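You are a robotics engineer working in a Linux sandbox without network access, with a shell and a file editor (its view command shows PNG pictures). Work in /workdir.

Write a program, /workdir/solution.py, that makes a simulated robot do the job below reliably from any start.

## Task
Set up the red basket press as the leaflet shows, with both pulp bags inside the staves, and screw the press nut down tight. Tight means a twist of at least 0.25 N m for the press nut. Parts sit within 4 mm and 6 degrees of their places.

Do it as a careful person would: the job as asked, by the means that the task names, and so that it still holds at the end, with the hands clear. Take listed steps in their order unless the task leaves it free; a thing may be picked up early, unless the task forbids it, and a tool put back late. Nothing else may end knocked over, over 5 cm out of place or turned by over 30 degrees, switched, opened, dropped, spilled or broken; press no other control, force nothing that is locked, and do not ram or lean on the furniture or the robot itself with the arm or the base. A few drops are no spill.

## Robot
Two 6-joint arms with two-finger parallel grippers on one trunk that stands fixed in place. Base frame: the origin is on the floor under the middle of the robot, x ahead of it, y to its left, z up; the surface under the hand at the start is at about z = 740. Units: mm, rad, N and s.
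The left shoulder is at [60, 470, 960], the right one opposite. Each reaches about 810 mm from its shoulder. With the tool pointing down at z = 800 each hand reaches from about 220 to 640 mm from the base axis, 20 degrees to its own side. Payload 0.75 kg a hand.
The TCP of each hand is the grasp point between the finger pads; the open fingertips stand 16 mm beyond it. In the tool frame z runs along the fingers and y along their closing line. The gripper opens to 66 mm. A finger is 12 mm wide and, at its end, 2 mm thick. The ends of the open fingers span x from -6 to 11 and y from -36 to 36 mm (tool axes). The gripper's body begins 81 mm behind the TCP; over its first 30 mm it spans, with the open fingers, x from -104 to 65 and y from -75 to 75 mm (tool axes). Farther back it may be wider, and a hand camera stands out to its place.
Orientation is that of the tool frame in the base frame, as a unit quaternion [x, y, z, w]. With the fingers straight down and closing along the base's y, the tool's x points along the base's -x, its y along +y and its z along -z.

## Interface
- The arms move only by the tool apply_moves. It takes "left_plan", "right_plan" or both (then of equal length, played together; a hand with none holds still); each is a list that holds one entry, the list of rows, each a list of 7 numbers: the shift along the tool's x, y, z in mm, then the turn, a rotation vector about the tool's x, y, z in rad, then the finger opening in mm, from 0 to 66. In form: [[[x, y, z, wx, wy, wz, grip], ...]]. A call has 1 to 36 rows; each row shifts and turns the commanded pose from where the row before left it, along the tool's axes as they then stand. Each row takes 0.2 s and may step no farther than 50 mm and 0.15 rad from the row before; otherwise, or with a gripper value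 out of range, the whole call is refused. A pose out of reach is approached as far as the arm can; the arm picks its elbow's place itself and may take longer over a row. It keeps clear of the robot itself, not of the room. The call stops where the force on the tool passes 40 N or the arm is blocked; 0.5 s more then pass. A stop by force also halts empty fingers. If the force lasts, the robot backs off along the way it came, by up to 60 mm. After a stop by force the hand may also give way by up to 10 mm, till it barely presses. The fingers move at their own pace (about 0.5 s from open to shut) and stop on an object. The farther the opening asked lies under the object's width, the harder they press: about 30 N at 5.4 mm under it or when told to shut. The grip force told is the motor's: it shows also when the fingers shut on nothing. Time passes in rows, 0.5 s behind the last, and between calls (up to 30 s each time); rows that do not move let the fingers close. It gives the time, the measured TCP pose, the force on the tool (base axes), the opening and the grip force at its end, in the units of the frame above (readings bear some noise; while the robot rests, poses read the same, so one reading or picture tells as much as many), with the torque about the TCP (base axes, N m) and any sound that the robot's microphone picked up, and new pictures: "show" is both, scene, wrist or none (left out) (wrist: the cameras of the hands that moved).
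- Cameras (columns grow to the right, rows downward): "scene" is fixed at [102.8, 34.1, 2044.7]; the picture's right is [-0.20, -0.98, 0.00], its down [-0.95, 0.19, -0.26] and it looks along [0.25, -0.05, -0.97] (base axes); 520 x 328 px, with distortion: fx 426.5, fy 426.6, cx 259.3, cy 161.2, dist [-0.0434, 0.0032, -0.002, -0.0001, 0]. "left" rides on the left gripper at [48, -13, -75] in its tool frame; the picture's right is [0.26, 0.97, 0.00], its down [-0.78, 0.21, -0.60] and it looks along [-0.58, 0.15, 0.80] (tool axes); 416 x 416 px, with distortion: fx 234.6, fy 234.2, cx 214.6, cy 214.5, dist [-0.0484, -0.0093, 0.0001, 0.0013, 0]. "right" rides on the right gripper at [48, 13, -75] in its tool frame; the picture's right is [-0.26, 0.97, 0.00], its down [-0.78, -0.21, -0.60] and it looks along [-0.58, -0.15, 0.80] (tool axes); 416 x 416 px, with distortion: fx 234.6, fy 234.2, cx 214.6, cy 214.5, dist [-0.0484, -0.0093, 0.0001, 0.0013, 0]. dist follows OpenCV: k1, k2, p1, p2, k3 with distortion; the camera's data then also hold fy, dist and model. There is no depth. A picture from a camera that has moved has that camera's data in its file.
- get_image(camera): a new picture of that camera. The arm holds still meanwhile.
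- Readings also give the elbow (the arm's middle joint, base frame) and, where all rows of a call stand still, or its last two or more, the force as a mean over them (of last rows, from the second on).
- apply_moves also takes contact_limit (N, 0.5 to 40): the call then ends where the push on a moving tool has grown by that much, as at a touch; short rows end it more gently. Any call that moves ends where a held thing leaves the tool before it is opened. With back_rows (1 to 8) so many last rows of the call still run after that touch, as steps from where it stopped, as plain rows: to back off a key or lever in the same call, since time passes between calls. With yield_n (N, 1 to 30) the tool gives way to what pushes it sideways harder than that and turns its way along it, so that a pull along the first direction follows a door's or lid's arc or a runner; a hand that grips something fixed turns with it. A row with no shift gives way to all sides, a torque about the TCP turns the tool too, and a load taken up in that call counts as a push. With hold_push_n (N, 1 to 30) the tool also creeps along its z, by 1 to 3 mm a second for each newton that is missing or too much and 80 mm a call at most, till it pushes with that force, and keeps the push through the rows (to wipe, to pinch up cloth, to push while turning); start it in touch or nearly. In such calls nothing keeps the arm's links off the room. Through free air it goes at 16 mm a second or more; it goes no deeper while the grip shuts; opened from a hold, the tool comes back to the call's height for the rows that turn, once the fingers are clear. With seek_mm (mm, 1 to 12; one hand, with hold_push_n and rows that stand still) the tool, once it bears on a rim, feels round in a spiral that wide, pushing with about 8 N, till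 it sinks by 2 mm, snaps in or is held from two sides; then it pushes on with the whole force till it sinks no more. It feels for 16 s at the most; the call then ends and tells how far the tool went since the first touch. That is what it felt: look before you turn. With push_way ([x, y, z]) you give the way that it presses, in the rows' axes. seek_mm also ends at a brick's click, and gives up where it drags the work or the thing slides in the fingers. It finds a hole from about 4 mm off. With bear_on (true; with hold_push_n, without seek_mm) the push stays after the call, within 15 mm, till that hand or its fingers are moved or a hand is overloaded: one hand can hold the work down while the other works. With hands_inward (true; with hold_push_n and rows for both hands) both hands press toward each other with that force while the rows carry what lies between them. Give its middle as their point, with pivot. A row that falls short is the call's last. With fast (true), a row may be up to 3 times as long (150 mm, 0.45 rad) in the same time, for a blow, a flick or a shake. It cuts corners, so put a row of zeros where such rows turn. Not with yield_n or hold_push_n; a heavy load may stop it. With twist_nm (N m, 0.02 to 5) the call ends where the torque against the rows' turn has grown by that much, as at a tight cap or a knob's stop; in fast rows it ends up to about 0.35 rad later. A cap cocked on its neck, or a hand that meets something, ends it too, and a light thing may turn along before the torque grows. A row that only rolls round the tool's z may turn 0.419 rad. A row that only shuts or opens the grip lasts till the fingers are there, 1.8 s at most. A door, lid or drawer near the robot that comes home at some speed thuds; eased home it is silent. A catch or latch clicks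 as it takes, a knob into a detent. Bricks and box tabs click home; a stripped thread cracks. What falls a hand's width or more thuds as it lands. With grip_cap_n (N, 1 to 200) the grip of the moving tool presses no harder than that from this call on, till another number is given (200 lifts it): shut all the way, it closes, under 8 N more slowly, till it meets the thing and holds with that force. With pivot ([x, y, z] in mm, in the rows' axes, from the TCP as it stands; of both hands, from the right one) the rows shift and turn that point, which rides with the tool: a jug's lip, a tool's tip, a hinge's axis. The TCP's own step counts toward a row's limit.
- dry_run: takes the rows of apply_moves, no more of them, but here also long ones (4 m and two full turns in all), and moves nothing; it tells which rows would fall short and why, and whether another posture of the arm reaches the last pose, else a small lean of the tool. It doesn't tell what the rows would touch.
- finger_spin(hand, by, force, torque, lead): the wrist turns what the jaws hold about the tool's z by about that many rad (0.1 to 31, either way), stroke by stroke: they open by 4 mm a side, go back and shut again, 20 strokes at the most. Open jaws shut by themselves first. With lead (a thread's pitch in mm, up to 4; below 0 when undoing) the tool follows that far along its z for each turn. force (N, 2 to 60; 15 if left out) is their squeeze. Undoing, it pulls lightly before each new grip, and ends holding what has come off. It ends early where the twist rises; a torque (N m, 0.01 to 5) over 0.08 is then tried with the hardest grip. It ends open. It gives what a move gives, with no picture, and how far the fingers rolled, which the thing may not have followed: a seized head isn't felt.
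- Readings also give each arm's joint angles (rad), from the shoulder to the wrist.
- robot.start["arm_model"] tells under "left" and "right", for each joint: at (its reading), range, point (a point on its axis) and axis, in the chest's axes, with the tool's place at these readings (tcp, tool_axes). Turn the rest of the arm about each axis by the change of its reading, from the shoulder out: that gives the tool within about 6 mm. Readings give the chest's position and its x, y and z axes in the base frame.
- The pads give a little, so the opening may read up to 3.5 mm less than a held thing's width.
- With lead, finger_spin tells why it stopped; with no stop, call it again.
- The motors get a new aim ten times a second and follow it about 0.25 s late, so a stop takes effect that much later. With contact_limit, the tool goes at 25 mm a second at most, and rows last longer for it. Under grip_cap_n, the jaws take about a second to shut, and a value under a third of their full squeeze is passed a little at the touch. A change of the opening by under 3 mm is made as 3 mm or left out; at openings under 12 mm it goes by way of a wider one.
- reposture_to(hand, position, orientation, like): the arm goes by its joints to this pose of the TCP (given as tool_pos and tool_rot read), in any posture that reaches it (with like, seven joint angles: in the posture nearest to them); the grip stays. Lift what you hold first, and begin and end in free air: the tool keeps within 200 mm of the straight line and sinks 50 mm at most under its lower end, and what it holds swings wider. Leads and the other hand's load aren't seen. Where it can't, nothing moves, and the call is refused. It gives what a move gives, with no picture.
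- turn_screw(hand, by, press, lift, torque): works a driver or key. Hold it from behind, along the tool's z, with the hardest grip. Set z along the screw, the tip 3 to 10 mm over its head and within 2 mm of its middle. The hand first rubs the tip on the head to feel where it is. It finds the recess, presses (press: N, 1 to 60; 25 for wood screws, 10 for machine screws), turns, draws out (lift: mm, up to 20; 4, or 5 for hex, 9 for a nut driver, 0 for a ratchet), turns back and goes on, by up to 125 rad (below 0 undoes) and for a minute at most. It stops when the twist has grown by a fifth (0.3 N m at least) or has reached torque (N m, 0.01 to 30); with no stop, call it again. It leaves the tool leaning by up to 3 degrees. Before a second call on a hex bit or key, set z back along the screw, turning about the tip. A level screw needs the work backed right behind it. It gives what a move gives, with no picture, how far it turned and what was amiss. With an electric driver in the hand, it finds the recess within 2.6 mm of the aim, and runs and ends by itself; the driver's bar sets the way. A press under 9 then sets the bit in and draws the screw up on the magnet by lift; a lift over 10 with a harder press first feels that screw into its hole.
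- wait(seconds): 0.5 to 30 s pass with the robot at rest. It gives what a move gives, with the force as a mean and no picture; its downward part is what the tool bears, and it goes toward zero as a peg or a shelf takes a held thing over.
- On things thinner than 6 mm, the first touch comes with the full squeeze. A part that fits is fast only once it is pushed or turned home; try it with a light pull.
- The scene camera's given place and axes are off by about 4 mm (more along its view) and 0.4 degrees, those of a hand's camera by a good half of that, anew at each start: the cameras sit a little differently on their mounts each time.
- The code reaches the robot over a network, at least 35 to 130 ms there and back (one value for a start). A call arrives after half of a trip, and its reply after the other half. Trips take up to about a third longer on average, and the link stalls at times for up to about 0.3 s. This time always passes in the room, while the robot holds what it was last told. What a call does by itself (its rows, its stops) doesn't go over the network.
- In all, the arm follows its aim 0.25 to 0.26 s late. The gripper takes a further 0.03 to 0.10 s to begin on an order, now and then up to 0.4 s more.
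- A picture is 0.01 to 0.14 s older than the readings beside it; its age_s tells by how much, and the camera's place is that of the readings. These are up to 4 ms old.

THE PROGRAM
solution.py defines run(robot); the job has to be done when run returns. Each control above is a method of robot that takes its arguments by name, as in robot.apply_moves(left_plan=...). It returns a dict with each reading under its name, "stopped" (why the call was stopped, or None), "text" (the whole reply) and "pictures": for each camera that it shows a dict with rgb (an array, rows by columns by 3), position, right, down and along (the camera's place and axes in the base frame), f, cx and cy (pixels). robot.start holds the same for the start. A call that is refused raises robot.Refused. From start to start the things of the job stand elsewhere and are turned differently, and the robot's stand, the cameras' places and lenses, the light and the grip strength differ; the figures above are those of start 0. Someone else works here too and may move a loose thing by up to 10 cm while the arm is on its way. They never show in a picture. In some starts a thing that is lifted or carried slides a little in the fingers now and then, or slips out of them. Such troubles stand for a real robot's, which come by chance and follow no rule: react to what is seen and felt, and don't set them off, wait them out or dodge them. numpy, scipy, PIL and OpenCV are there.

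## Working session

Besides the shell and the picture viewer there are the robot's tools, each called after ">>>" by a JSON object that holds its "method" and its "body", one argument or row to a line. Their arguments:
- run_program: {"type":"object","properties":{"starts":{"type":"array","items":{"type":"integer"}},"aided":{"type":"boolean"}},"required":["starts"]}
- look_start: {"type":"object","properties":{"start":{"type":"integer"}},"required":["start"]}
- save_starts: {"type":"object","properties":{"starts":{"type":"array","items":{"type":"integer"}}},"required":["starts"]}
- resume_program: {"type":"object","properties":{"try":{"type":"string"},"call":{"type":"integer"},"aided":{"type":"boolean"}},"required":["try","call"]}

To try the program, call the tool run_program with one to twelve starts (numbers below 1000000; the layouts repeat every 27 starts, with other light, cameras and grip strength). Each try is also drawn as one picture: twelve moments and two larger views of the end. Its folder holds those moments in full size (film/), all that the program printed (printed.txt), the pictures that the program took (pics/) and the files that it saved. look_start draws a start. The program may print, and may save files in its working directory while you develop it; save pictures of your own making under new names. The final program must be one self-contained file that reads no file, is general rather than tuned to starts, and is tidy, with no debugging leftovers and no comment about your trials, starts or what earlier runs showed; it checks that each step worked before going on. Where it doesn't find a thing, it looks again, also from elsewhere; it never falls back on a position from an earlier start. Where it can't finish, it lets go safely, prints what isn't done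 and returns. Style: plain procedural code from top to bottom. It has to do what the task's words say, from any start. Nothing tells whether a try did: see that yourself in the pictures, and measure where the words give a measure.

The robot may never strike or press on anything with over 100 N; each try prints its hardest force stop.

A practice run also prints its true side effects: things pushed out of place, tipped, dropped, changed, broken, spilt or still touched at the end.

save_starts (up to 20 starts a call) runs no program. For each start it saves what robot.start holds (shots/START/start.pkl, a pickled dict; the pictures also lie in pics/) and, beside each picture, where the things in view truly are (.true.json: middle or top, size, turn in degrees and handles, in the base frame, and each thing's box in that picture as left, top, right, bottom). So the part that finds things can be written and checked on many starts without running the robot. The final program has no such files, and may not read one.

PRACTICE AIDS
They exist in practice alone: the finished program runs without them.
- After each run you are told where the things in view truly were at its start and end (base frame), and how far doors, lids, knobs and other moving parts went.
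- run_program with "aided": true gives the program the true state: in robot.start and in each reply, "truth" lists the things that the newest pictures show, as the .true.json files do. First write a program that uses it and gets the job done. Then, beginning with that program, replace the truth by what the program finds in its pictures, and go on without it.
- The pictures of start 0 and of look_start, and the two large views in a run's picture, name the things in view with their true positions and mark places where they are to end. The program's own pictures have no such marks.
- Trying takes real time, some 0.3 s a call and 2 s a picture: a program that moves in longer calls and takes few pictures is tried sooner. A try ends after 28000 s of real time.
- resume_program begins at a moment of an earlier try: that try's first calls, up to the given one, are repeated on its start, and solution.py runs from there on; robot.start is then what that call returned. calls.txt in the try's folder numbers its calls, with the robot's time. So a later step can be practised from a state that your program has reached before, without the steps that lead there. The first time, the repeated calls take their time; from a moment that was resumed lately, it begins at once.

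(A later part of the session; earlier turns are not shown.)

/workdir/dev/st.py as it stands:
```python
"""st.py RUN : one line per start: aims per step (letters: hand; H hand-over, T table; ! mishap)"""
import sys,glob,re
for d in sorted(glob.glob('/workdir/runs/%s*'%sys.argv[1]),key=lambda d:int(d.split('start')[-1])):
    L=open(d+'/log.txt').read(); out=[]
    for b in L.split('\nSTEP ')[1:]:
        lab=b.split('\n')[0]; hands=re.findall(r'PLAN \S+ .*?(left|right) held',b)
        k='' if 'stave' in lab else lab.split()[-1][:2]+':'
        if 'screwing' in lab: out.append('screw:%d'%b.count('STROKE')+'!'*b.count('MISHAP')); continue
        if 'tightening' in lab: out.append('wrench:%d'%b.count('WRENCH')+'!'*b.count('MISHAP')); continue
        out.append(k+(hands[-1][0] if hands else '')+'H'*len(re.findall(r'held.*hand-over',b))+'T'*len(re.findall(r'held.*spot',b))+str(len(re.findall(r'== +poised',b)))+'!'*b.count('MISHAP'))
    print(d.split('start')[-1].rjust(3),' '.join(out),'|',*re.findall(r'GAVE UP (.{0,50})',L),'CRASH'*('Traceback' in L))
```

>>> {"method": "run_program", "body": {
  "starts": [24,26,13,2,16,23,19,11]
}}

```text
start 24: the program ran to its end; ended at 1788 s after 825 calls; force stops 0; side effects: none; picture: runs/044_start24/film.png
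truly, at the start (base frame, mm): oak stave middle [465.0, 406.0, 803.0], turned -111.0 degrees; oak stave middle [447.0, 359.0, 803.0], turned -111.0 degrees; oak stave middle [428.0, 313.0, 803.0], turned -111.0 degrees; oak stave middle [526.0, 382.0, 803.0], turned -111.0 degrees; oak stave middle [508.0, 336.0, 803.0], turned -111.0 degrees; oak stave middle [490.0, 289.0, 803.0], turned -111.0 degrees; oak stave middle [588.0, 358.0, 803.0], turned -111.0 degrees; oak stave middle [570.0, 312.0, 803.0], turned -111.0 degrees; oak stave middle [551.0, 265.0, 803.0], turned -111.0 degrees; oak stave middle [649.0, 334.0, 803.0], turned -111.0 degrees; oak stave middle [631.0, 288.0, 803.0], turned -111.0 degrees; oak stave middle [613.0, 241.0, 803.0], turned -111.0 degrees; pulp bag middle [395.0, 117.0, 775.0], turned 48.0 degrees; pulp bag middle [350.0, -1.0, 775.0], turned -175.0 degrees; iron hoop middle [562.0, -120.0, 751.0], turned -74.0 degrees; pressing plate middle [345.0, -179.0, 765.0], turned 174.0 degrees
truly, at the end (base frame, mm): oak stave middle [568.0, 22.0, 825.0], turned -120.0 degrees; oak stave middle [576.0, 50.0, 825.0], turned -90.0 degrees; oak stave middle [568.0, 78.0, 825.0], turned 120.0 degrees; oak stave middle [548.0, 2.0, 825.0], turned -150.0 degrees; oak stave middle [520.0, -6.0, 825.0], turned 0.0 degrees; oak stave middle [548.0, 98.0, 825.0], turned 150.0 degrees; oak stave middle [492.0, 1.0, 825.0], turned 150.0 degrees; oak stave middle [471.0, 22.0, 825.0], turned 120.0 degrees; oak stave middle [464.0, 50.0, 825.0], turned 90.0 degrees; iron hoop middle [522.0, 48.0, 872.0], turned -61.0 degrees; pressing plate middle [521.0, 50.0, 865.0], turned 113.0 degrees; pressing block middle [521.0, 49.0, 902.0], turned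 90.0 degrees; thrust washer middle [520.0, 49.0, 917.0], turned -148.0 degrees; press nut middle [520.0, 50.0, 931.0], turned -82.0 degrees; pusher block middle [360.0, 675.0, 755.0], turned -90.0 degrees; wing nut middle [445.0, 665.0, 751.0], turned -90.0 degrees
The press is set up and its nut is tight.

start 26: the program ran to its end; ended at 1136 s after 513 calls; force stops 0; side effects: none; picture: runs/044_start26/film.png
truly, at the start (base frame, mm): oak stave middle [428.0, 195.0, 803.0], turned -111.0 degrees; oak stave middle [410.0, 149.0, 803.0], turned -111.0 degrees; oak stave middle [392.0, 102.0, 803.0], turned -111.0 degrees; oak stave middle [490.0, 172.0, 803.0], turned -111.0 degrees; oak stave middle [472.0, 125.0, 803.0], turned -111.0 degrees; oak stave middle [454.0, 78.0, 803.0], turned -111.0 degrees; oak stave middle [551.0, 148.0, 803.0], turned -111.0 degrees; oak stave middle [533.0, 101.0, 803.0], turned -111.0 degrees; oak stave middle [516.0, 55.0, 803.0], turned -111.0 degrees; oak stave middle [613.0, 124.0, 803.0], turned -111.0 degrees; oak stave middle [595.0, 78.0, 803.0], turned -111.0 degrees; oak stave middle [577.0, 31.0, 803.0], turned -111.0 degrees; pulp bag middle [347.0, -89.0, 775.0], turned -10.0 degrees; pulp bag middle [361.0, -188.0, 775.0], turned -133.0 degrees; iron hoop middle [574.0, -385.0, 751.0], turned 94.0 degrees; pressing plate middle [380.0, -349.0, 765.0], turned 59.0 degrees
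truly, at the end (base frame, mm): oak stave middle [569.0, -122.0, 825.0], turned 120.0 degrees; oak stave middle [546.0, -198.0, 825.0], turned -150.0 degrees; oak stave middle [472.0, -123.0, 825.0], turned -120.0 degrees; oak stave middle [568.0, -178.0, 825.0], turned -120.0 degrees; oak stave middle [492.0, -101.0, 825.0], turned -150.0 degrees; oak stave middle [464.0, -150.0, 825.0], turned -90.0 degrees; oak stave middle [472.0, -178.0, 825.0], turned -60.0 degrees; oak stave middle [520.0, -94.0, 825.0], turned -180.0 degrees; oak stave middle [576.0, -150.0, 825.0], turned -90.0 degrees; oak stave middle [493.0, -198.0, 825.0], turned -30.0 degrees; oak stave middle [520.0, -206.0, 825.0], turned 180.0 degrees; oak stave middle [548.0, -101.0, 825.0], turned 151.0 degrees; pulp bag middle [548.0, -147.0, 805.0], turned -85.0 degrees; pulp bag middle [495.0, -150.0, 805.0], turned 90.0 degrees; iron hoop middle [505.0, -168.0, 867.0], turned -151.0 degrees; pressing plate middle [380.0, -349.0, 765.0], turned 59.0 degrees
Not done: the hoop and all that follows, because the hoop was not found.

start 13: the program ran to its end; ended at 2603 s after 1281 calls; force stops 0; side effects: none; picture: runs/044_start13/film.png
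truly, at the start (base frame, mm): oak stave middle [411.0, 288.0, 803.0], turned -95.0 degrees; oak stave middle [407.0, 238.0, 803.0], turned -95.0 degrees; oak stave middle [402.0, 189.0, 803.0], turned -95.0 degrees; oak stave middle [477.0, 282.0, 803.0], turned -95.0 degrees; oak stave middle [473.0, 233.0, 803.0], turned -95.0 degrees; oak stave middle [468.0, 183.0, 803.0], turned -95.0 degrees; oak stave middle [543.0, 277.0, 803.0], turned -95.0 degrees; oak stave middle [538.0, 227.0, 803.0], turned -95.0 degrees; oak stave middle [534.0, 177.0, 803.0], turned -95.0 degrees; oak stave middle [608.0, 271.0, 803.0], turned -95.0 degrees; oak stave middle [604.0, 221.0, 803.0], turned -95.0 degrees; oak stave middle [600.0, 171.0, 803.0], turned -95.0 degrees; pulp bag middle [415.0, 66.0, 775.0], turned 0.0 degrees; pulp bag middle [407.0, -25.0, 775.0], turned -104.0 degrees; iron hoop middle [639.0, -168.0, 751.0], turned 13.0 degrees; pressing plate middle [481.0, -201.0, 765.0], turned -175.0 degrees
truly, at the end (base frame, mm): oak stave middle [619.0, -28.0, 825.0], turned -120.0 degrees; oak stave middle [626.0, 0.0, 825.0], turned 90.0 degrees; oak stave middle [542.0, 48.0, 825.0], turned -150.0 degrees; oak stave middle [514.0, 0.0, 825.0], turned -90.0 degrees; oak stave middle [542.0, -49.0, 825.0], turned -30.0 degrees; oak stave middle [570.0, -56.0, 825.0], turned -180.0 degrees; oak stave middle [521.0, -28.0, 825.0], turned -61.0 degrees; oak stave middle [619.0, 28.0, 825.0], turned -60.0 degrees; oak stave middle [598.0, 49.0, 825.0], turned -30.0 degrees; oak stave middle [570.0, 56.0, 825.0], turned 0.0 degrees; iron hoop middle [569.0, 0.0, 872.0], turned 39.0 degrees; pressing plate middle [570.0, 1.0, 865.0], turned -161.0 degrees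; pressing block middle [571.0, -1.0, 902.0], turned -91.0 degrees; thrust washer middle [570.0, 0.0, 917.0], turned -166.0 degrees; press nut middle [570.0, 0.0, 931.0], turned -83.0 degrees; pusher block middle [410.0, 625.0, 755.0], turned -90.0 degrees
The press is set up and its nut is tight.

start 2: the program ran to its end; ended at 1706 s after 799 calls; force stops 0; side effects: none; picture: runs/044_start2/film.png
truly, at the start (base frame, mm): oak stave middle [447.0, 329.0, 803.0], turned -93.0 degrees; oak stave middle [444.0, 279.0, 803.0], turned -93.0 degrees; oak stave middle [442.0, 229.0, 803.0], turned -93.0 degrees; oak stave middle [513.0, 325.0, 803.0], turned -93.0 degrees; oak stave middle [510.0, 275.0, 803.0], turned -93.0 degrees; oak stave middle [507.0, 225.0, 803.0], turned -93.0 degrees; oak stave middle [579.0, 321.0, 803.0], turned -93.0 degrees; oak stave middle [576.0, 271.0, 803.0], turned -93.0 degrees; oak stave middle [573.0, 222.0, 803.0], turned -93.0 degrees; oak stave middle [645.0, 317.0, 803.0], turned -93.0 degrees; oak stave middle [642.0, 268.0, 803.0], turned -93.0 degrees; oak stave middle [639.0, 218.0, 803.0], turned -93.0 degrees; pulp bag middle [354.0, 124.0, 775.0], turned -136.0 degrees; pulp bag middle [351.0, -8.0, 775.0], turned 14.0 degrees; iron hoop middle [547.0, -160.0, 751.0], turned -110.0 degrees; pressing plate middle [390.0, -185.0, 765.0], turned -8.0 degrees
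truly, at the end (base frame, mm): oak stave middle [575.0, 50.0, 825.0], turned -90.0 degrees; oak stave middle [520.0, -6.0, 825.0], turned 0.0 degrees; oak stave middle [520.0, 106.0, 825.0], turned 180.0 degrees; oak stave middle [492.0, 2.0, 825.0], turned -30.0 degrees; oak stave middle [492.0, 98.0, 825.0], turned 30.0 degrees; oak stave middle [548.0, 99.0, 825.0], turned -31.0 degrees; oak stave middle [472.0, 22.0, 825.0], turned -60.0 degrees; oak stave middle [464.0, 50.0, 825.0], turned 90.0 degrees; oak stave middle [568.0, 22.0, 825.0], turned -120.0 degrees; iron hoop middle [518.0, 50.0, 872.0], turned -48.0 degrees; pressing plate middle [521.0, 51.0, 865.0], turned 10.0 degrees; pressing block middle [521.0, 51.0, 902.0], turned 90.0 degrees; thrust washer middle [520.0, 50.0, 917.0], turned -84.0 degrees; press nut middle [520.0, 50.0, 931.0], turned 117.0 degrees; pusher block middle [360.0, 675.0, 755.0], turned -90.0 degrees; wing nut middle [445.0, 665.0, 751.0], turned -90.0 degrees
The press is set up and its nut is tight.

start 16: the program ran to its end; ended at 1174 s after 574 calls; force stops 0; side effects: none; picture: runs/044_start16/film.png
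truly, at the start (base frame, mm): oak stave middle [353.0, 160.0, 803.0], turned -93.0 degrees; oak stave middle [351.0, 110.0, 803.0], turned -93.0 degrees; oak stave middle [349.0, 60.0, 803.0], turned -93.0 degrees; oak stave middle [419.0, 156.0, 803.0], turned -93.0 degrees; oak stave middle [417.0, 107.0, 803.0], turned -93.0 degrees; oak stave middle [415.0, 57.0, 803.0], turned -93.0 degrees; oak stave middle [485.0, 153.0, 803.0], turned -93.0 degrees; oak stave middle [483.0, 103.0, 803.0], turned -93.0 degrees; oak stave middle [481.0, 54.0, 803.0], turned -93.0 degrees; oak stave middle [551.0, 150.0, 803.0], turned -93.0 degrees; oak stave middle [549.0, 100.0, 803.0], turned -93.0 degrees; oak stave middle [546.0, 50.0, 803.0], turned -93.0 degrees; pulp bag middle [429.0, -58.0, 775.0], turned -104.0 degrees; pulp bag middle [363.0, -209.0, 775.0], turned -179.0 degrees; iron hoop middle [575.0, -306.0, 751.0], turned -105.0 degrees; pressing plate middle [384.0, -358.0, 765.0], turned 134.0 degrees
truly, at the end (base frame, mm): oak stave middle [568.0, -178.0, 825.0], turned -120.0 degrees; oak stave middle [492.0, -102.0, 825.0], turned -150.0 degrees; oak stave middle [471.0, -178.0, 825.0], turned -60.0 degrees; oak stave middle [548.0, -198.0, 825.0], turned -151.0 degrees; oak stave middle [471.0, -122.0, 825.0], turned -120.0 degrees; oak stave middle [492.0, -199.0, 825.0], turned 150.0 degrees; oak stave middle [520.0, -206.0, 825.0], turned -180.0 degrees; oak stave middle [464.0, -150.0, 825.0], turned -90.0 degrees; oak stave middle [548.0, -102.0, 825.0], turned 150.0 degrees; oak stave middle [520.0, -94.0, 825.0], turned 180.0 degrees; oak stave middle [568.0, -122.0, 825.0], turned -60.0 degrees; oak stave middle [576.0, -150.0, 825.0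], turned -90.0 degrees; pulp bag middle [494.0, -147.0, 805.0], turned 90.0 degrees; pulp bag middle [546.0, -148.0, 805.0], turned -89.0 degrees; iron hoop middle [519.0, -149.0, 872.0], turned -147.0 degrees; pressing plate middle [521.0, -150.0, 865.0], turned 39.0 degrees
Not done: the block and all that follows, because the block is not in the hand as it was.

start 23: the program ran to its end; ended at 1642 s after 782 calls; force stops 0; side effects: none; picture: runs/044_start23/film.png
truly, at the start (base frame, mm): oak stave middle [393.0, 330.0, 803.0], turned -91.0 degrees; oak stave middle [392.0, 280.0, 803.0], turned -91.0 degrees; oak stave middle [391.0, 230.0, 803.0], turned -91.0 degrees; oak stave middle [459.0, 330.0, 803.0], turned -91.0 degrees; oak stave middle [458.0, 280.0, 803.0], turned -91.0 degrees; oak stave middle [457.0, 230.0, 803.0], turned -91.0 degrees; oak stave middle [525.0, 329.0, 803.0], turned -91.0 degrees; oak stave middle [524.0, 279.0, 803.0], turned -91.0 degrees; oak stave middle [523.0, 229.0, 803.0], turned -91.0 degrees; oak stave middle [591.0, 328.0, 803.0], turned -91.0 degrees; oak stave middle [590.0, 278.0, 803.0], turned -91.0 degrees; oak stave middle [589.0, 228.0, 803.0], turned -91.0 degrees; pulp bag middle [359.0, 64.0, 775.0], turned -117.0 degrees; pulp bag middle [325.0, -59.0, 775.0], turned -88.0 degrees; iron hoop middle [525.0, -190.0, 751.0], turned 150.0 degrees; pressing plate middle [368.0, -224.0, 765.0], turned 86.0 degrees
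truly, at the end (base frame, mm): oak stave middle [498.0, -48.0, 825.0], turned -150.0 degrees; oak stave middle [519.0, 28.0, 825.0], turned 120.0 degrees; oak stave middle [518.0, -28.0, 825.0], turned -120.0 degrees; oak stave middle [470.0, -56.0, 825.0], turned -180.0 degrees; oak stave middle [421.0, -28.0, 825.0], turned 120.0 degrees; oak stave middle [470.0, 56.0, 825.0], turned -180.0 degrees; oak stave middle [422.0, 28.0, 825.0], turned -120.0 degrees; oak stave middle [414.0, 0.0, 825.0], turned -90.0 degrees; oak stave middle [442.0, 48.0, 825.0], turned 30.0 degrees; iron hoop middle [470.0, -1.0, 872.0], turned 104.0 degrees; pressing plate middle [470.0, 1.0, 865.0], turned 26.0 degrees; pressing block middle [471.0, 1.0, 902.0], turned -90.0 degrees; thrust washer middle [470.0, 0.0, 917.0], turned -139.0 degrees; press nut middle [470.0, 0.0, 931.0], turned 22.0 degrees; pusher block middle [310.0, 625.0, 755.0], turned -90.0 degrees; wing nut middle [460.0, 615.0, 751.0], turned -90.0 degrees
The press is set up and its nut is tight.

start 19: the program ran to its end; ended at 1598 s after 742 calls; force stops 0; side effects: none; picture: runs/044_start19/film.png
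truly, at the start (base frame, mm): oak stave middle [416.0, 361.0, 803.0], turned -61.0 degrees; oak stave middle [440.0, 317.0, 803.0], turned -61.0 degrees; oak stave middle [464.0, 273.0, 803.0], turned -61.0 degrees; oak stave middle [474.0, 393.0, 803.0], turned -61.0 degrees; oak stave middle [498.0, 349.0, 803.0], turned -61.0 degrees; oak stave middle [522.0, 305.0, 803.0], turned -61.0 degrees; oak stave middle [531.0, 425.0, 803.0], turned -61.0 degrees; oak stave middle [556.0, 381.0, 803.0], turned -61.0 degrees; oak stave middle [580.0, 337.0, 803.0], turned -61.0 degrees; oak stave middle [589.0, 457.0, 803.0], turned -61.0 degrees; oak stave middle [613.0, 413.0, 803.0], turned -61.0 degrees; oak stave middle [638.0, 369.0, 803.0], turned -61.0 degrees; pulp bag middle [356.0, 177.0, 775.0], turned 34.0 degrees; pulp bag middle [268.0, 172.0, 775.0], turned 88.0 degrees; iron hoop middle [522.0, -88.0, 751.0], turned 157.0 degrees; pressing plate middle [338.0, -51.0, 765.0], turned 86.0 degrees
truly, at the end (base frame, mm): oak stave middle [422.0, 72.0, 825.0], turned 120.0 degrees; oak stave middle [442.0, 149.0, 825.0], turned 30.0 degrees; oak stave middle [519.0, 128.0, 825.0], turned 120.0 degrees; oak stave middle [414.0, 100.0, 825.0], turned 90.0 degrees; oak stave middle [470.0, 155.0, 825.0], turned -180.0 degrees; oak stave middle [526.0, 100.0, 825.0], turned 90.0 degrees; oak stave middle [442.0, 52.0, 825.0], turned 150.0 degrees; oak stave middle [421.0, 128.0, 825.0], turned -120.0 degrees; oak stave middle [470.0, 44.0, 825.0], turned 0.0 degrees; oak stave middle [519.0, 72.0, 825.0], turned -120.0 degrees; pulp bag middle [445.0, 98.0, 805.0], turned 90.0 degrees; iron hoop middle [470.0, 99.0, 872.0], turned 160.0 degrees; pressing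 plate middle [471.0, 100.0, 865.0], turned 160.0 degrees; pressing block middle [471.0, 100.0, 902.0], turned 89.0 degrees; thrust washer middle [470.0, 100.0, 917.0], turned -103.0 degrees; press nut middle [470.0, 100.0, 931.0], turned -64.0 degrees
The press is set up and its nut is tight.

start 11: the program ran to its end; ended at 1783 s after 830 calls; force stops 0; side effects: none; picture: runs/044_start11/film.png
truly, at the start (base frame, mm): oak stave middle [363.0, 219.0, 803.0], turned -81.0 degrees; oak stave middle [371.0, 170.0, 803.0], turned -81.0 degrees; oak stave middle [378.0, 120.0, 803.0], turned -81.0 degrees; oak stave middle [428.0, 229.0, 803.0], turned -81.0 degrees; oak stave middle [436.0, 180.0, 803.0], turned -81.0 degrees; oak stave middle [444.0, 131.0, 803.0], turned -81.0 degrees; oak stave middle [493.0, 240.0, 803.0], turned -81.0 degrees; oak stave middle [501.0, 190.0, 803.0], turned -81.0 degrees; oak stave middle [509.0, 141.0, 803.0], turned -81.0 degrees; oak stave middle [559.0, 250.0, 803.0], turned -81.0 degrees; oak stave middle [566.0, 201.0, 803.0], turned -81.0 degrees; oak stave middle [574.0, 151.0, 803.0], turned -81.0 degrees; pulp bag middle [314.0, -118.0, 775.0], turned -147.0 degrees; pulp bag middle [321.0, -372.0, 775.0], turned -7.0 degrees; iron hoop middle [539.0, -271.0, 751.0], turned 82.0 degrees; pressing plate middle [339.0, -257.0, 765.0], turned -28.0 degrees
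truly, at the end (base frame, mm): oak stave middle [422.0, -73.0, 825.0], turned -120.0 degrees; oak stave middle [421.0, -128.0, 825.0], turned -60.0 degrees; oak stave middle [442.0, -148.0, 825.0], turned -30.0 degrees; oak stave middle [470.0, -44.0, 825.0], turned 0.0 degrees; oak stave middle [442.0, -51.0, 825.0], turned -150.0 degrees; oak stave middle [470.0, -156.0, 825.0], turned -180.0 degrees; oak stave middle [518.0, -128.0, 825.0], turned -120.0 degrees; oak stave middle [498.0, -149.0, 825.0], turned -150.0 degrees; oak stave middle [414.0, -100.0, 825.0], turned -90.0 degrees; oak stave middle [526.0, -100.0, 825.0], turned -90.0 degrees; oak stave middle [518.0, -72.0, 825.0], turned -60.0 degrees; oak stave middle [498.0, -52.0, 825.0], turned -30.0 degrees; pulp bag middle [444.0, -99.0, 805.0], turned 90.0 degrees; pulp bag middle [495.0, -98.0, 805.0], turned -89.0 degrees; iron hoop middle [470.0, -101.0, 872.0], turned 82.0 degrees; pressing plate middle [470.0, -99.0, 865.0], turned -119.0 degrees
The press is set up and its nut is tight.
```

```bash
cd /workdir; python dev/st.py 044; for d in runs/044*; do echo == $d; grep -E "MISHAP|END" $d/log.txt | cut -c1-140; done
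```

```text
  2 ba:l1 ba:l1 l2 l1 rH1 l1 l1 l1 l1 l1 l1 l1 l1 lT1 ho:r1 pl:r1 bl:r1 wa:r1 nu:r1 screw:26 | 
 11 ba:r1 ba:r1 l1 rH1 rH1 l1 l2 rH1 rH1 rH1 rH1 r1 r1 rH1 ho:r1 pl:r1 bl:r1 wa:r1 nu:r1 screw:24 | 
 13 ba:l1 ba:rT1 rH1 l1 l1 l3 rH1 rH1 rH1 rH1 rH1 rH3 l1 l1 ho:r1 pl:r1 bl:r1 wa:r1 nu:r1 screw:61 | 
 16 ba:r1 ba:rT1 rH1 r1 r1 rH1 r2 rH1 rH1 r1 rH1 r1 r1 r1 ho:r1 pl:r1 bl:r3!!!!!!! | the block is not in the hand as it was 
 19 ba:l1 ba:l1 l1 rH1 l1 l1 l1 l1 l1 l1 l1 l1 l1 l1 ho:r1 pl:l1! bl:r1 wa:r1 nu:r1 screw:25 | 
 23 ba:l1 ba:r1 rH1 rH1 rH1 l3 l1 l1 l1 l1 l1 l1 l1 l1 ho:r1 pl:r1 bl:r1 wa:r1 nu:r1 screw:25 | 
 24 ba:l1! ba:l1 rH1 l1 rH1 l1 l1 l1 l1 l1 l1 l1 lT1 lT1 ho:r1 pl:r1 bl:r1 wa:r1 nu:r1 screw:26 | 
 26 ba:r1! ba:r1 rH1 r1 r1 r1 rH1 rH1 rH1 r1 r1 rH1 rT1! rT1 ho:r1! | the hoop was not found 
== runs/044_start11
END calls 830 real 1763 cpu 266
== runs/044_start13
END calls 1281 real 2337 cpu 274
== runs/044_start16
MISHAP #539 the block would not go in
MISHAP #543 the block is not in the hand as it was
MISHAP #547 the block is not in the hand as it was
MISHAP #551 the block is not in the hand as it was
MISHAP #554 the block is not in the hand as it was
MISHAP #558 the block is not in the hand as it was
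MISHAP #562 the block is not in the hand as it was
END calls 574 real 1230 cpu 174
== runs/044_start19
MISHAP #386 the plate is not where it was
END calls 742 real 1606 cpu 208
== runs/044_start2
END calls 799 real 1647 cpu 191
== runs/044_start23
END calls 782 real 1656 cpu 193
== runs/044_start24
MISHAP #38 the left arm has no clear way
END calls 825 real 1723 cpu 204
== runs/044_start26
MISHAP #37 the right arm has no clear way
MISHAP #381 the stave 11 is not where it was
MISHAP #482 the hoop is not where it was let go
END calls 513 real 1264 cpu 234
```

```bash
cd /workdir; for d in runs/041* runs/044*; do echo $d $(stat -c %y $d/ck/survey*.gz | cut -c12-19) $(stat -c %y $d/log.txt | cut -c12-19) $(stat -c %y $d/film.png | cut -c12-19) pics $(ls $d/pics/*.png | wc -l); done; grep -h END runs/032*/log.txt | head -12; df -h /workdir | tail -1; uptime
```

```text
runs/041_start1 07:53:39 08:27:41 00:00:00 pics 212
runs/041_start22 07:53:29 08:18:56 00:00:00 pics 149
runs/041_start25 07:53:22 08:14:11 00:00:00 pics 141
runs/041_start9 07:53:26 08:18:22 00:00:00 pics 136
runs/044_start11 10:23:04 10:49:42 00:00:00 pics 148
runs/044_start13 10:23:32 10:59:18 00:00:00 pics 227
runs/044_start16 10:22:33 10:40:35 00:00:00 pics 122
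runs/044_start19 10:22:46 10:46:51 00:00:00 pics 143
runs/044_start2 10:23:24 10:47:49 00:00:00 pics 154
runs/044_start23 10:23:14 10:47:42 00:00:00 pics 147
runs/044_start24 10:23:06 10:48:49 00:00:00 pics 155
runs/044_start26 10:23:22 10:41:24 00:00:00 pics 119
END calls 824 real 2386 cpu 258
END calls 871 real 2272 cpu 134
END calls 877 real 2403 cpu 203
END calls 558 real 1515 cpu 127
END calls 516 real 1477 cpu 154
END calls 49 real 237 cpu 39
END calls 1213 real 3098 cpu 200
END calls 374 real 1136 cpu 143
END calls 49 real 262 cpu 37
END calls 145 real 496 cpu 76
END calls 49 real 260 cpu 34
END calls 670 real 1787 cpu 145
/dev/vda        252G  4.8G   77G   6% /
 14:28:32 up 20:41,  0 users,  load average: 0.00, 0.00, 0.00
```

```bash
cd /workdir; F='s/  */ /g; s/\[ /[/g; s/ \]/]/g; s/ sd.*//'; awk '/STEP the hoop/{f=1} f' runs/044_start26/log.txt | grep -vE "None$|travel|CHECK|fit .* (base|rack)" | sed "$F" | cut -c1-125 | head -52; python dev/ov.py 044_start26 -s 1.1 -c 4 $(awk '/STEP the hoop/{f=1} f' runs/044_start26/log.txt | grep picture | head -8 | sed 's/.*#//; s/ .*//')
```

```text
STEP the hoop
PLAN #454 hoop right pick cost 0.5 t5 z18 w14
 move#455 right 12 lag [-2.4 7.7 2. -9.9 -4.7 10.9] at [616.9 -348.9 795.6] F [-5.3 -0.6 0.7] gap 27.9 
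 picture #456 ['right']
 fit right hoop n=304 sh=0.46 m=0.76 s=0.5 [-0.23 2.4 -0.14 0.15 0.01 -0.03] sw 0.05 
 move#457 right 7 lag [-0.7 2.3 21.1 -2.1 -5.7 6.3] at [614.3 -346.4 784.8] F [-1.8 0.5 0.7] gap 27.9 
 settle right 0 [-0.57 -2.5 2.6]
 move#458 right 7 lag [-0.3 5.1 21.4 -5.6 -5.6 2.8] at [614.2 -348.3 789.] F [-0.2 -1.2 1.3] gap 27.9 
 settle right 1 [-0.49 -0.61 -1.64]
 picture #459 ['right']
 fit right hoop n=320 sh=0.47 m=0.78 s=0.4 [-0.08 -0.08 -0.08 0.07 0.03 0.] sw 0.05 
 move#460 right 5 lag [-1.2 2.7 19.9 -5.2 -12.8 0.2] at [611.5 -349.2 763.6] F [-2.5 0.7 0.] gap 27.9 
 move#461 right 7 lag [0.6 2.4 17.9 -6. -5.8 8.6] at [614.8 -349.6 764.7] F [-2.2 -0.7 0.7] gap 27.9 
 settle right 0 [-0.86 0.62 0.66]
 move#462 right 2 lag [-0.8 0.7 18.5 -2.6 -4.4 3.1] at [614.9 -349.4 764.] F [-1.1 -1. 4.3] gap 12.0 {'grip_cap_n': 200} 
 shut right hoop 12.0 14.124000169212948 [0.99 -0.17 -0.75 0. 0. 0.01] 31.2
 move#463 right 6 lag [-0.7 -31. 8.4 -3. 2. -6.1] at [616.7 -348. 788.7] F [2.9 0.8 -4.] gap 12.0 
 picture #464 ['right']
 fit right hoop n=243 sh=0.33 m=0.70 s=9.8 [0.35 -6.04 0.28 -0.1 0.1 1.48] sw 0.14 
 fit right hoop n=243 sh=0.32 m=0.69 s=2.9 [0.35 -6.03 0.29 -0.09 0.11 0.54] sw 0.15 
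PLAN #464 hoop right held cost 1.2 t5 z17 w12
 move#465 right 25 lag [-11.3 -13.6 -2.1 18.5 -5.3 -10.4] at [450. -134.7 966.4] F [4.6 3.1 -1.5] gap 12.0 
 picture #466 ['right']
 fit right hoop n=234 sh=0.31 m=0.76 s=0.3 [0.06 -0.19 0.28 0.02 0.18 0.13] sw 0.11 
 fit right hoop n=228 sh=0.31 m=0.76 s=0.3 [0.07 -0.21 0.24 -0. 0.13 0.07] sw 0.11 
 move#467 right 6 lag [-3.4 26.2 12.2 6. -9.8 -7.6] at [456.1 -136.9 927.] F [-0.4 0.2 7.6] gap 11.4 
 move#468 right 7 lag [1.5 8.3 -2.5 2.3 6.9 -2.] at [453.9 -136.4 908.6] F [1.1 -1. 2.8] gap 9.9 
 settle right 0 [1.9 -0.02 6.05]
 move#469 right 7 lag [1.4 4.8 -5.6 0.2 6.8 -5.9] at [454.7 -136.6 907.6] F [0.5 -0.3 -1.1] gap 9.9 
 settle right 0 [1.31 0.62 3.08]
 picture #470 ['right']
 fit right hoop n=233 sh=0.31 m=0.25 s=2.8 [0.3 0.59 -0.52 -0.11 -0.21 -0.41] sw -0.33 NO
== sighted [-1.2 -0.5 22. -0.1 0.4 -0.3]
 move#471 right 7 lag [-0.3 3.6 -1. 4.4 3.1 -4.8] at [456. -136. 908.1] F [0.4 -0.4 2.] gap 9.9 
 settle right 0 [-0.41 -0.49 -0.92]
 move#472 right 7 lag [1.8 3.4 -2.4 -0.1 2.9 -5.9] at [455.6 -136.7 906.9] F [0. -0.2 1.5] gap 9.9 
 settle right 1 [0.36 0.63 0.8]
 move#473 right 7 lag [1.1 3.8 -4. 0.9 4.5 -2.9] at [455.5 -136.3 907.] F [0.3 -0.1 -0.7] gap 9.9 
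 settle right 2 [0.21 -0.11 0.41]
== poised [-0.2 0.1 21.6 0. 0. 0.2]
 move#474 right 4 lag [-1.5 4.6 -2.8 1. 2.8 -5.] at [454.7 -135.3 900.1] F [-0.3 0.1 -0.8] gap 9.9 
== pushed [-1. 1.1 14.7 0. 0. 0.2]
 move#475 right 14 lag [-5. 3.1 -10.8 0.9 5.5 -1.9] at [453.1 -136. 896.9] F [-1.4 -0.9 -1.1] gap 9.9 
== stirred [-2.6 0.6 11.4 -0.3 0.2 0.4]
== down [-2.6 0.6 11.4 -0.3 0.2 0.4]
 move#476 right 2 lag [-5.4 2.1 -8.2 -1.2 4. -1.8] at [453. -135.3 897.2] F [-1.3 -0.8 -0.2] gap 19.8 
 move#477 right 6 lag [-3. -18.5 -16.5 -4.5 11.2 9.5] at [452.6 -135.5 917.2] F [1.3 0.6 -1.2] gap 20.1 
 picture #478 ['right']
 fit right hoop n=304 sh=0.48 m=0.31 s=4.7 [1.22 0.42 -0.16 -1.1 -1.44 1.97] sw 0.29 NO
 fit right hoop n=303 sh=0.47 m=0.32 s=3.5 [0.6 0.58 0.34 -1.01 -0.39 1.96] sw 0.37 NO
 move#479 right 10 lag [-7.3 12.4 -3.9 -2. -4.6 3.7] at [501.7 -162.8 975.8] F [-4.5 -3.4 -1.2] gap 20.1 
 picture #480 ['right']
```

View /workdir/tmp/m.png

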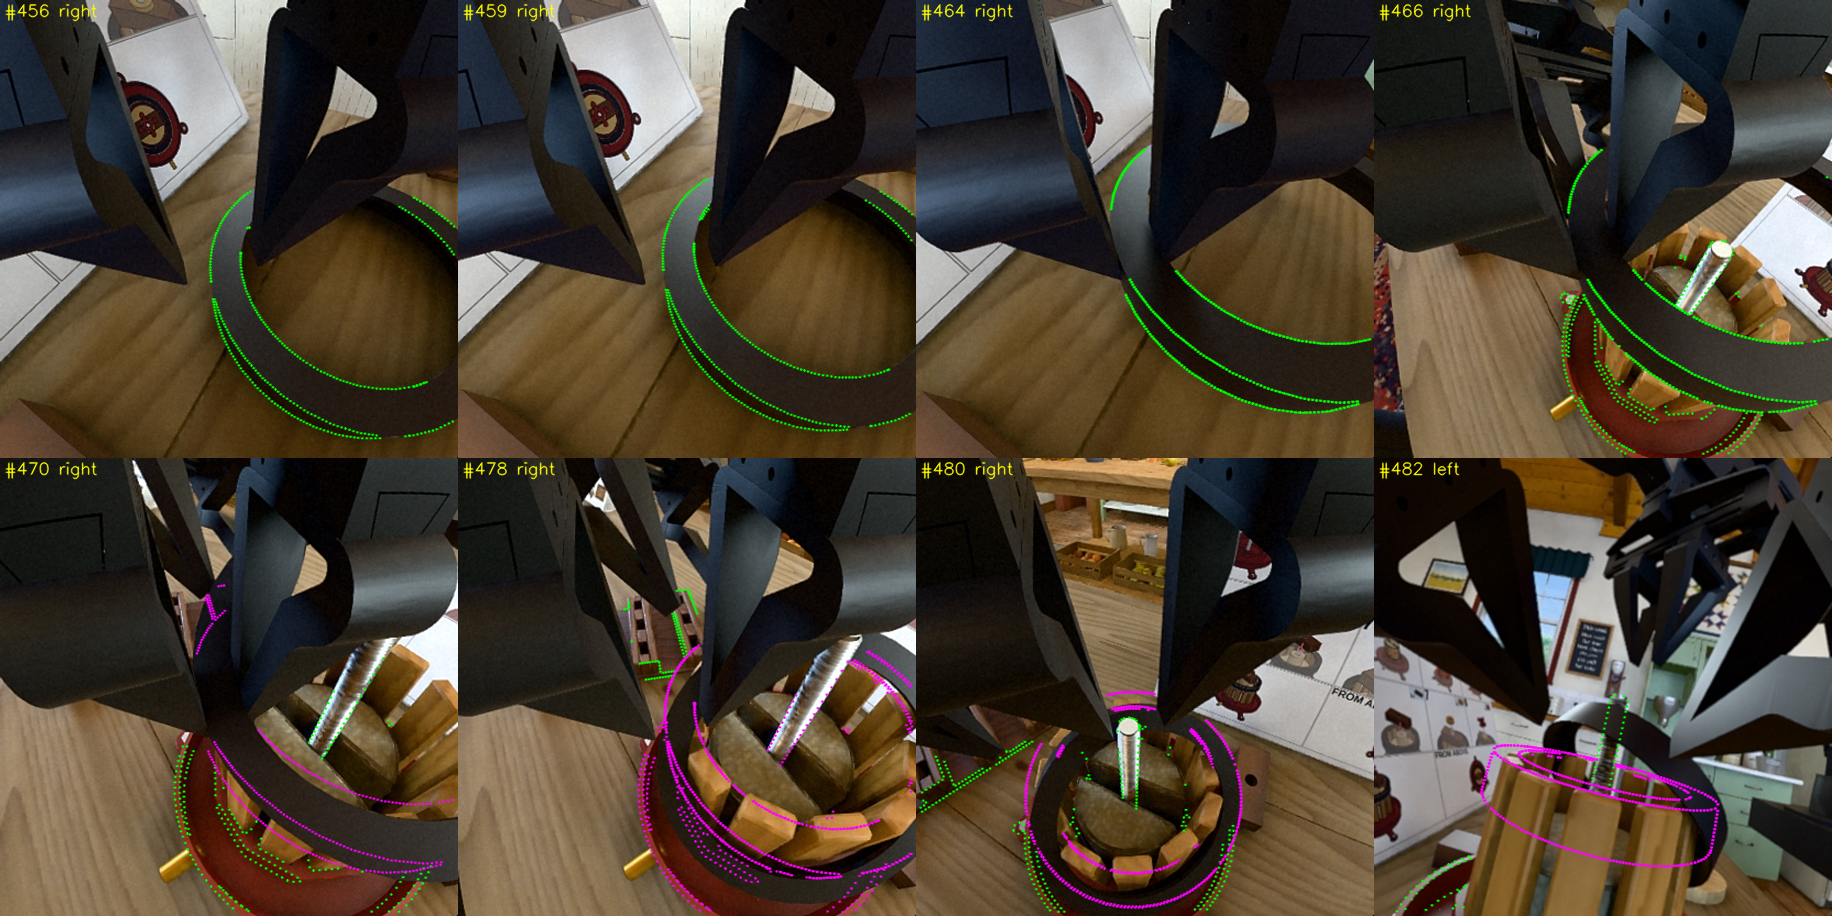

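```bash
cd /workdir; F='s/  */ /g; s/\[ /[/g; s/ \]/]/g; s/ sd.*//; s/lag \[[^]]*\]//'; awk '/STEP the block/{f=1} f' runs/044_start16/log.txt | grep -vE "None$|travel|CHECK|fit .* (base|rack|hoop|plate)|settle" | sed "$F" | cut -c1-105 | head -48; P=$(awk '/STEP the block/{f=1} f' runs/044_start16/log.txt | grep picture | head -12 | sed 's/.*#//; s/ .*//' | sed -n '3,10p'); python dev/ov.py 044_start16 -s 1.1 -c 4 $P
```

```text
STEP the block
PLAN #490 block right pick cost 1.1 t20 z19 w35
 move#491 right 17  at [631. -453.7 795.4] F [-0.7 -0.7 0.1] gap 50.4 
 picture #492 ['right']
 fit right block n=245 sh=1.00 m=0.65 s=2.2 [0.73 -1.61 0.63 0.08 0.05 -0.81] sw -0.39 
 move#493 right 7  at [631. -458.3 789.1] F [0.9 -0.3 0.8] gap 50.4 
 move#494 right 7  at [629.5 -455.6 789.7] F [0.7 -0.2 1.] gap 50.4 
 picture #495 ['right']
 fit right block n=253 sh=1.00 m=0.68 s=2.4 [-0.18 0.03 0.15 -0. 0.03 0.] sw -0.47 
 move#496 right 5  at [631.4 -454.5 768.1] F [0.2 0.3 1.1] gap 50.4 
 move#497 right 2  at [631.4 -454.5 767.7] F [0.1 0.3 3.4] gap 35.4 {'grip_cap_n': 200} 
 shut right block 35.4 35.877538022210324 [0.63 -1.6 0.52 0. 0. 0.] 26.9
 move#498 right 5  at [631. -455.6 793.5] F [-0.3 -0.1 -1.3] gap 35.4 
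 picture #499 ['right']
 fit right block n=258 sh=0.89 m=0.76 s=3.3 [-0.46 -0.38 0.04 -0.13 0.34 0.04] sw -0.51 
 fit right block n=258 sh=0.89 m=0.76 s=3.4 [-0.47 -0.42 0.1 -0.14 0.34 0.04] sw -0.53 
PLAN #499 block right held cost 0.0 t20 z20 w35
 move#500 right 23  at [514.9 -148.6 972.] F [4.2 2.6 0.1] gap 35.4 
 picture #501 ['right']
 fit right block n=256 sh=0.88 m=0.74 s=3.9 [-0.03 -0.2 0.27 0.12 0.19 -0.07] sw -0.61 
 fit right block n=255 sh=0.88 m=0.73 s=4.3 [-0.04 -0.3 0.39 0.09 0.18 -0.08] sw -0.66 
 move#502 right 1  at [514.3 -146.7 972.8] F [-0.8 -0.4 -0.8] gap 35.4 
 move#503 right 7  at [516.3 -148.5 966.6] F [1.3 -0.3 1.] gap 35.4 
 move#504 right 7  at [516.8 -148.2 964.4] F [1.5 0.8 0.4] gap 35.4 
 picture #505 ['right']
 fit right block n=256 sh=0.88 m=0.73 s=4.1 [0.02 -0.11 0.13 -0.01 -0.04 -0.01] sw -0.65 
== sighted [-0.1 -0.8 47.1 -0.1 0.2 -0.2]
 move#506 right 7  at [516.9 -146.9 961.] F [1.5 -0.7 5.6] gap 35.4 
 move#507 right 7  at [515.5 -148.9 955.2] F [2. 0. 0.9] gap 35.4 
 move#508 right 7  at [515.9 -147.4 962.5] F [0.8 1.2 0.6] gap 35.4 
 move#509 right 7  at [516.9 -147.1 961.7] F [0.9 0.7 1.] gap 35.4 
== poised [0.4 0.5 44.3 0.1 0.1 -0.1]
 move#510 right 5  at [517.5 -144.2 958.3] F [1.7 0.7 9.3] gap 35.4 
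== pushed [1.2 3.8 41. 1. -0.2 -0.1]
 move#511 right 14  at [515. -143.8 956.6] F [1.5 2.3 7.4] gap 35.4 
== stirred [-1.4 4.2 39.3 1. -0.2 0.4]
 move#512 right 3  at [514.9 -143. 955.] F [2.6 3.1 9.2] gap 35.4 
== pushed [-1.3 5.1 37.7 1. -0.4 0.3]
 move#513 right 14  at [514.7 -146. 949.6] F [2.7 2.5 2.8] gap 35.4 
== stirred [-1.8 1.8 32.2 0.5 0.3 0.5]
 move#514 right 3  at [514.9 -146. 949.5] F [1. 1.1 8.4] gap 35.4 
== pushed [-1.6 1.9 32.1 0.6 0.2 0.5]
 move#515 right 3  at [515. -146. 949.4] F [0.5 0.7 9.5] gap 35.4 
== pushed [-1.5 1.9 32.1 0.5 0.1 0.3]
 move#516 right 4  at [513.9 -147.4 968.4] F [0.7 0.2 -1.9] gap 35.4 
 move#517 right 7  at [516.2 -146.7 965.1] F [0.1 -0.1 0.9] gap 35.4 
 picture #518 ['right']
 fit right block n=264 sh=0.89 m=0.21 s=4.2 [0.27 -0.16 1.73 0.43 -0.46 0.18] sw 0.35 NO
```

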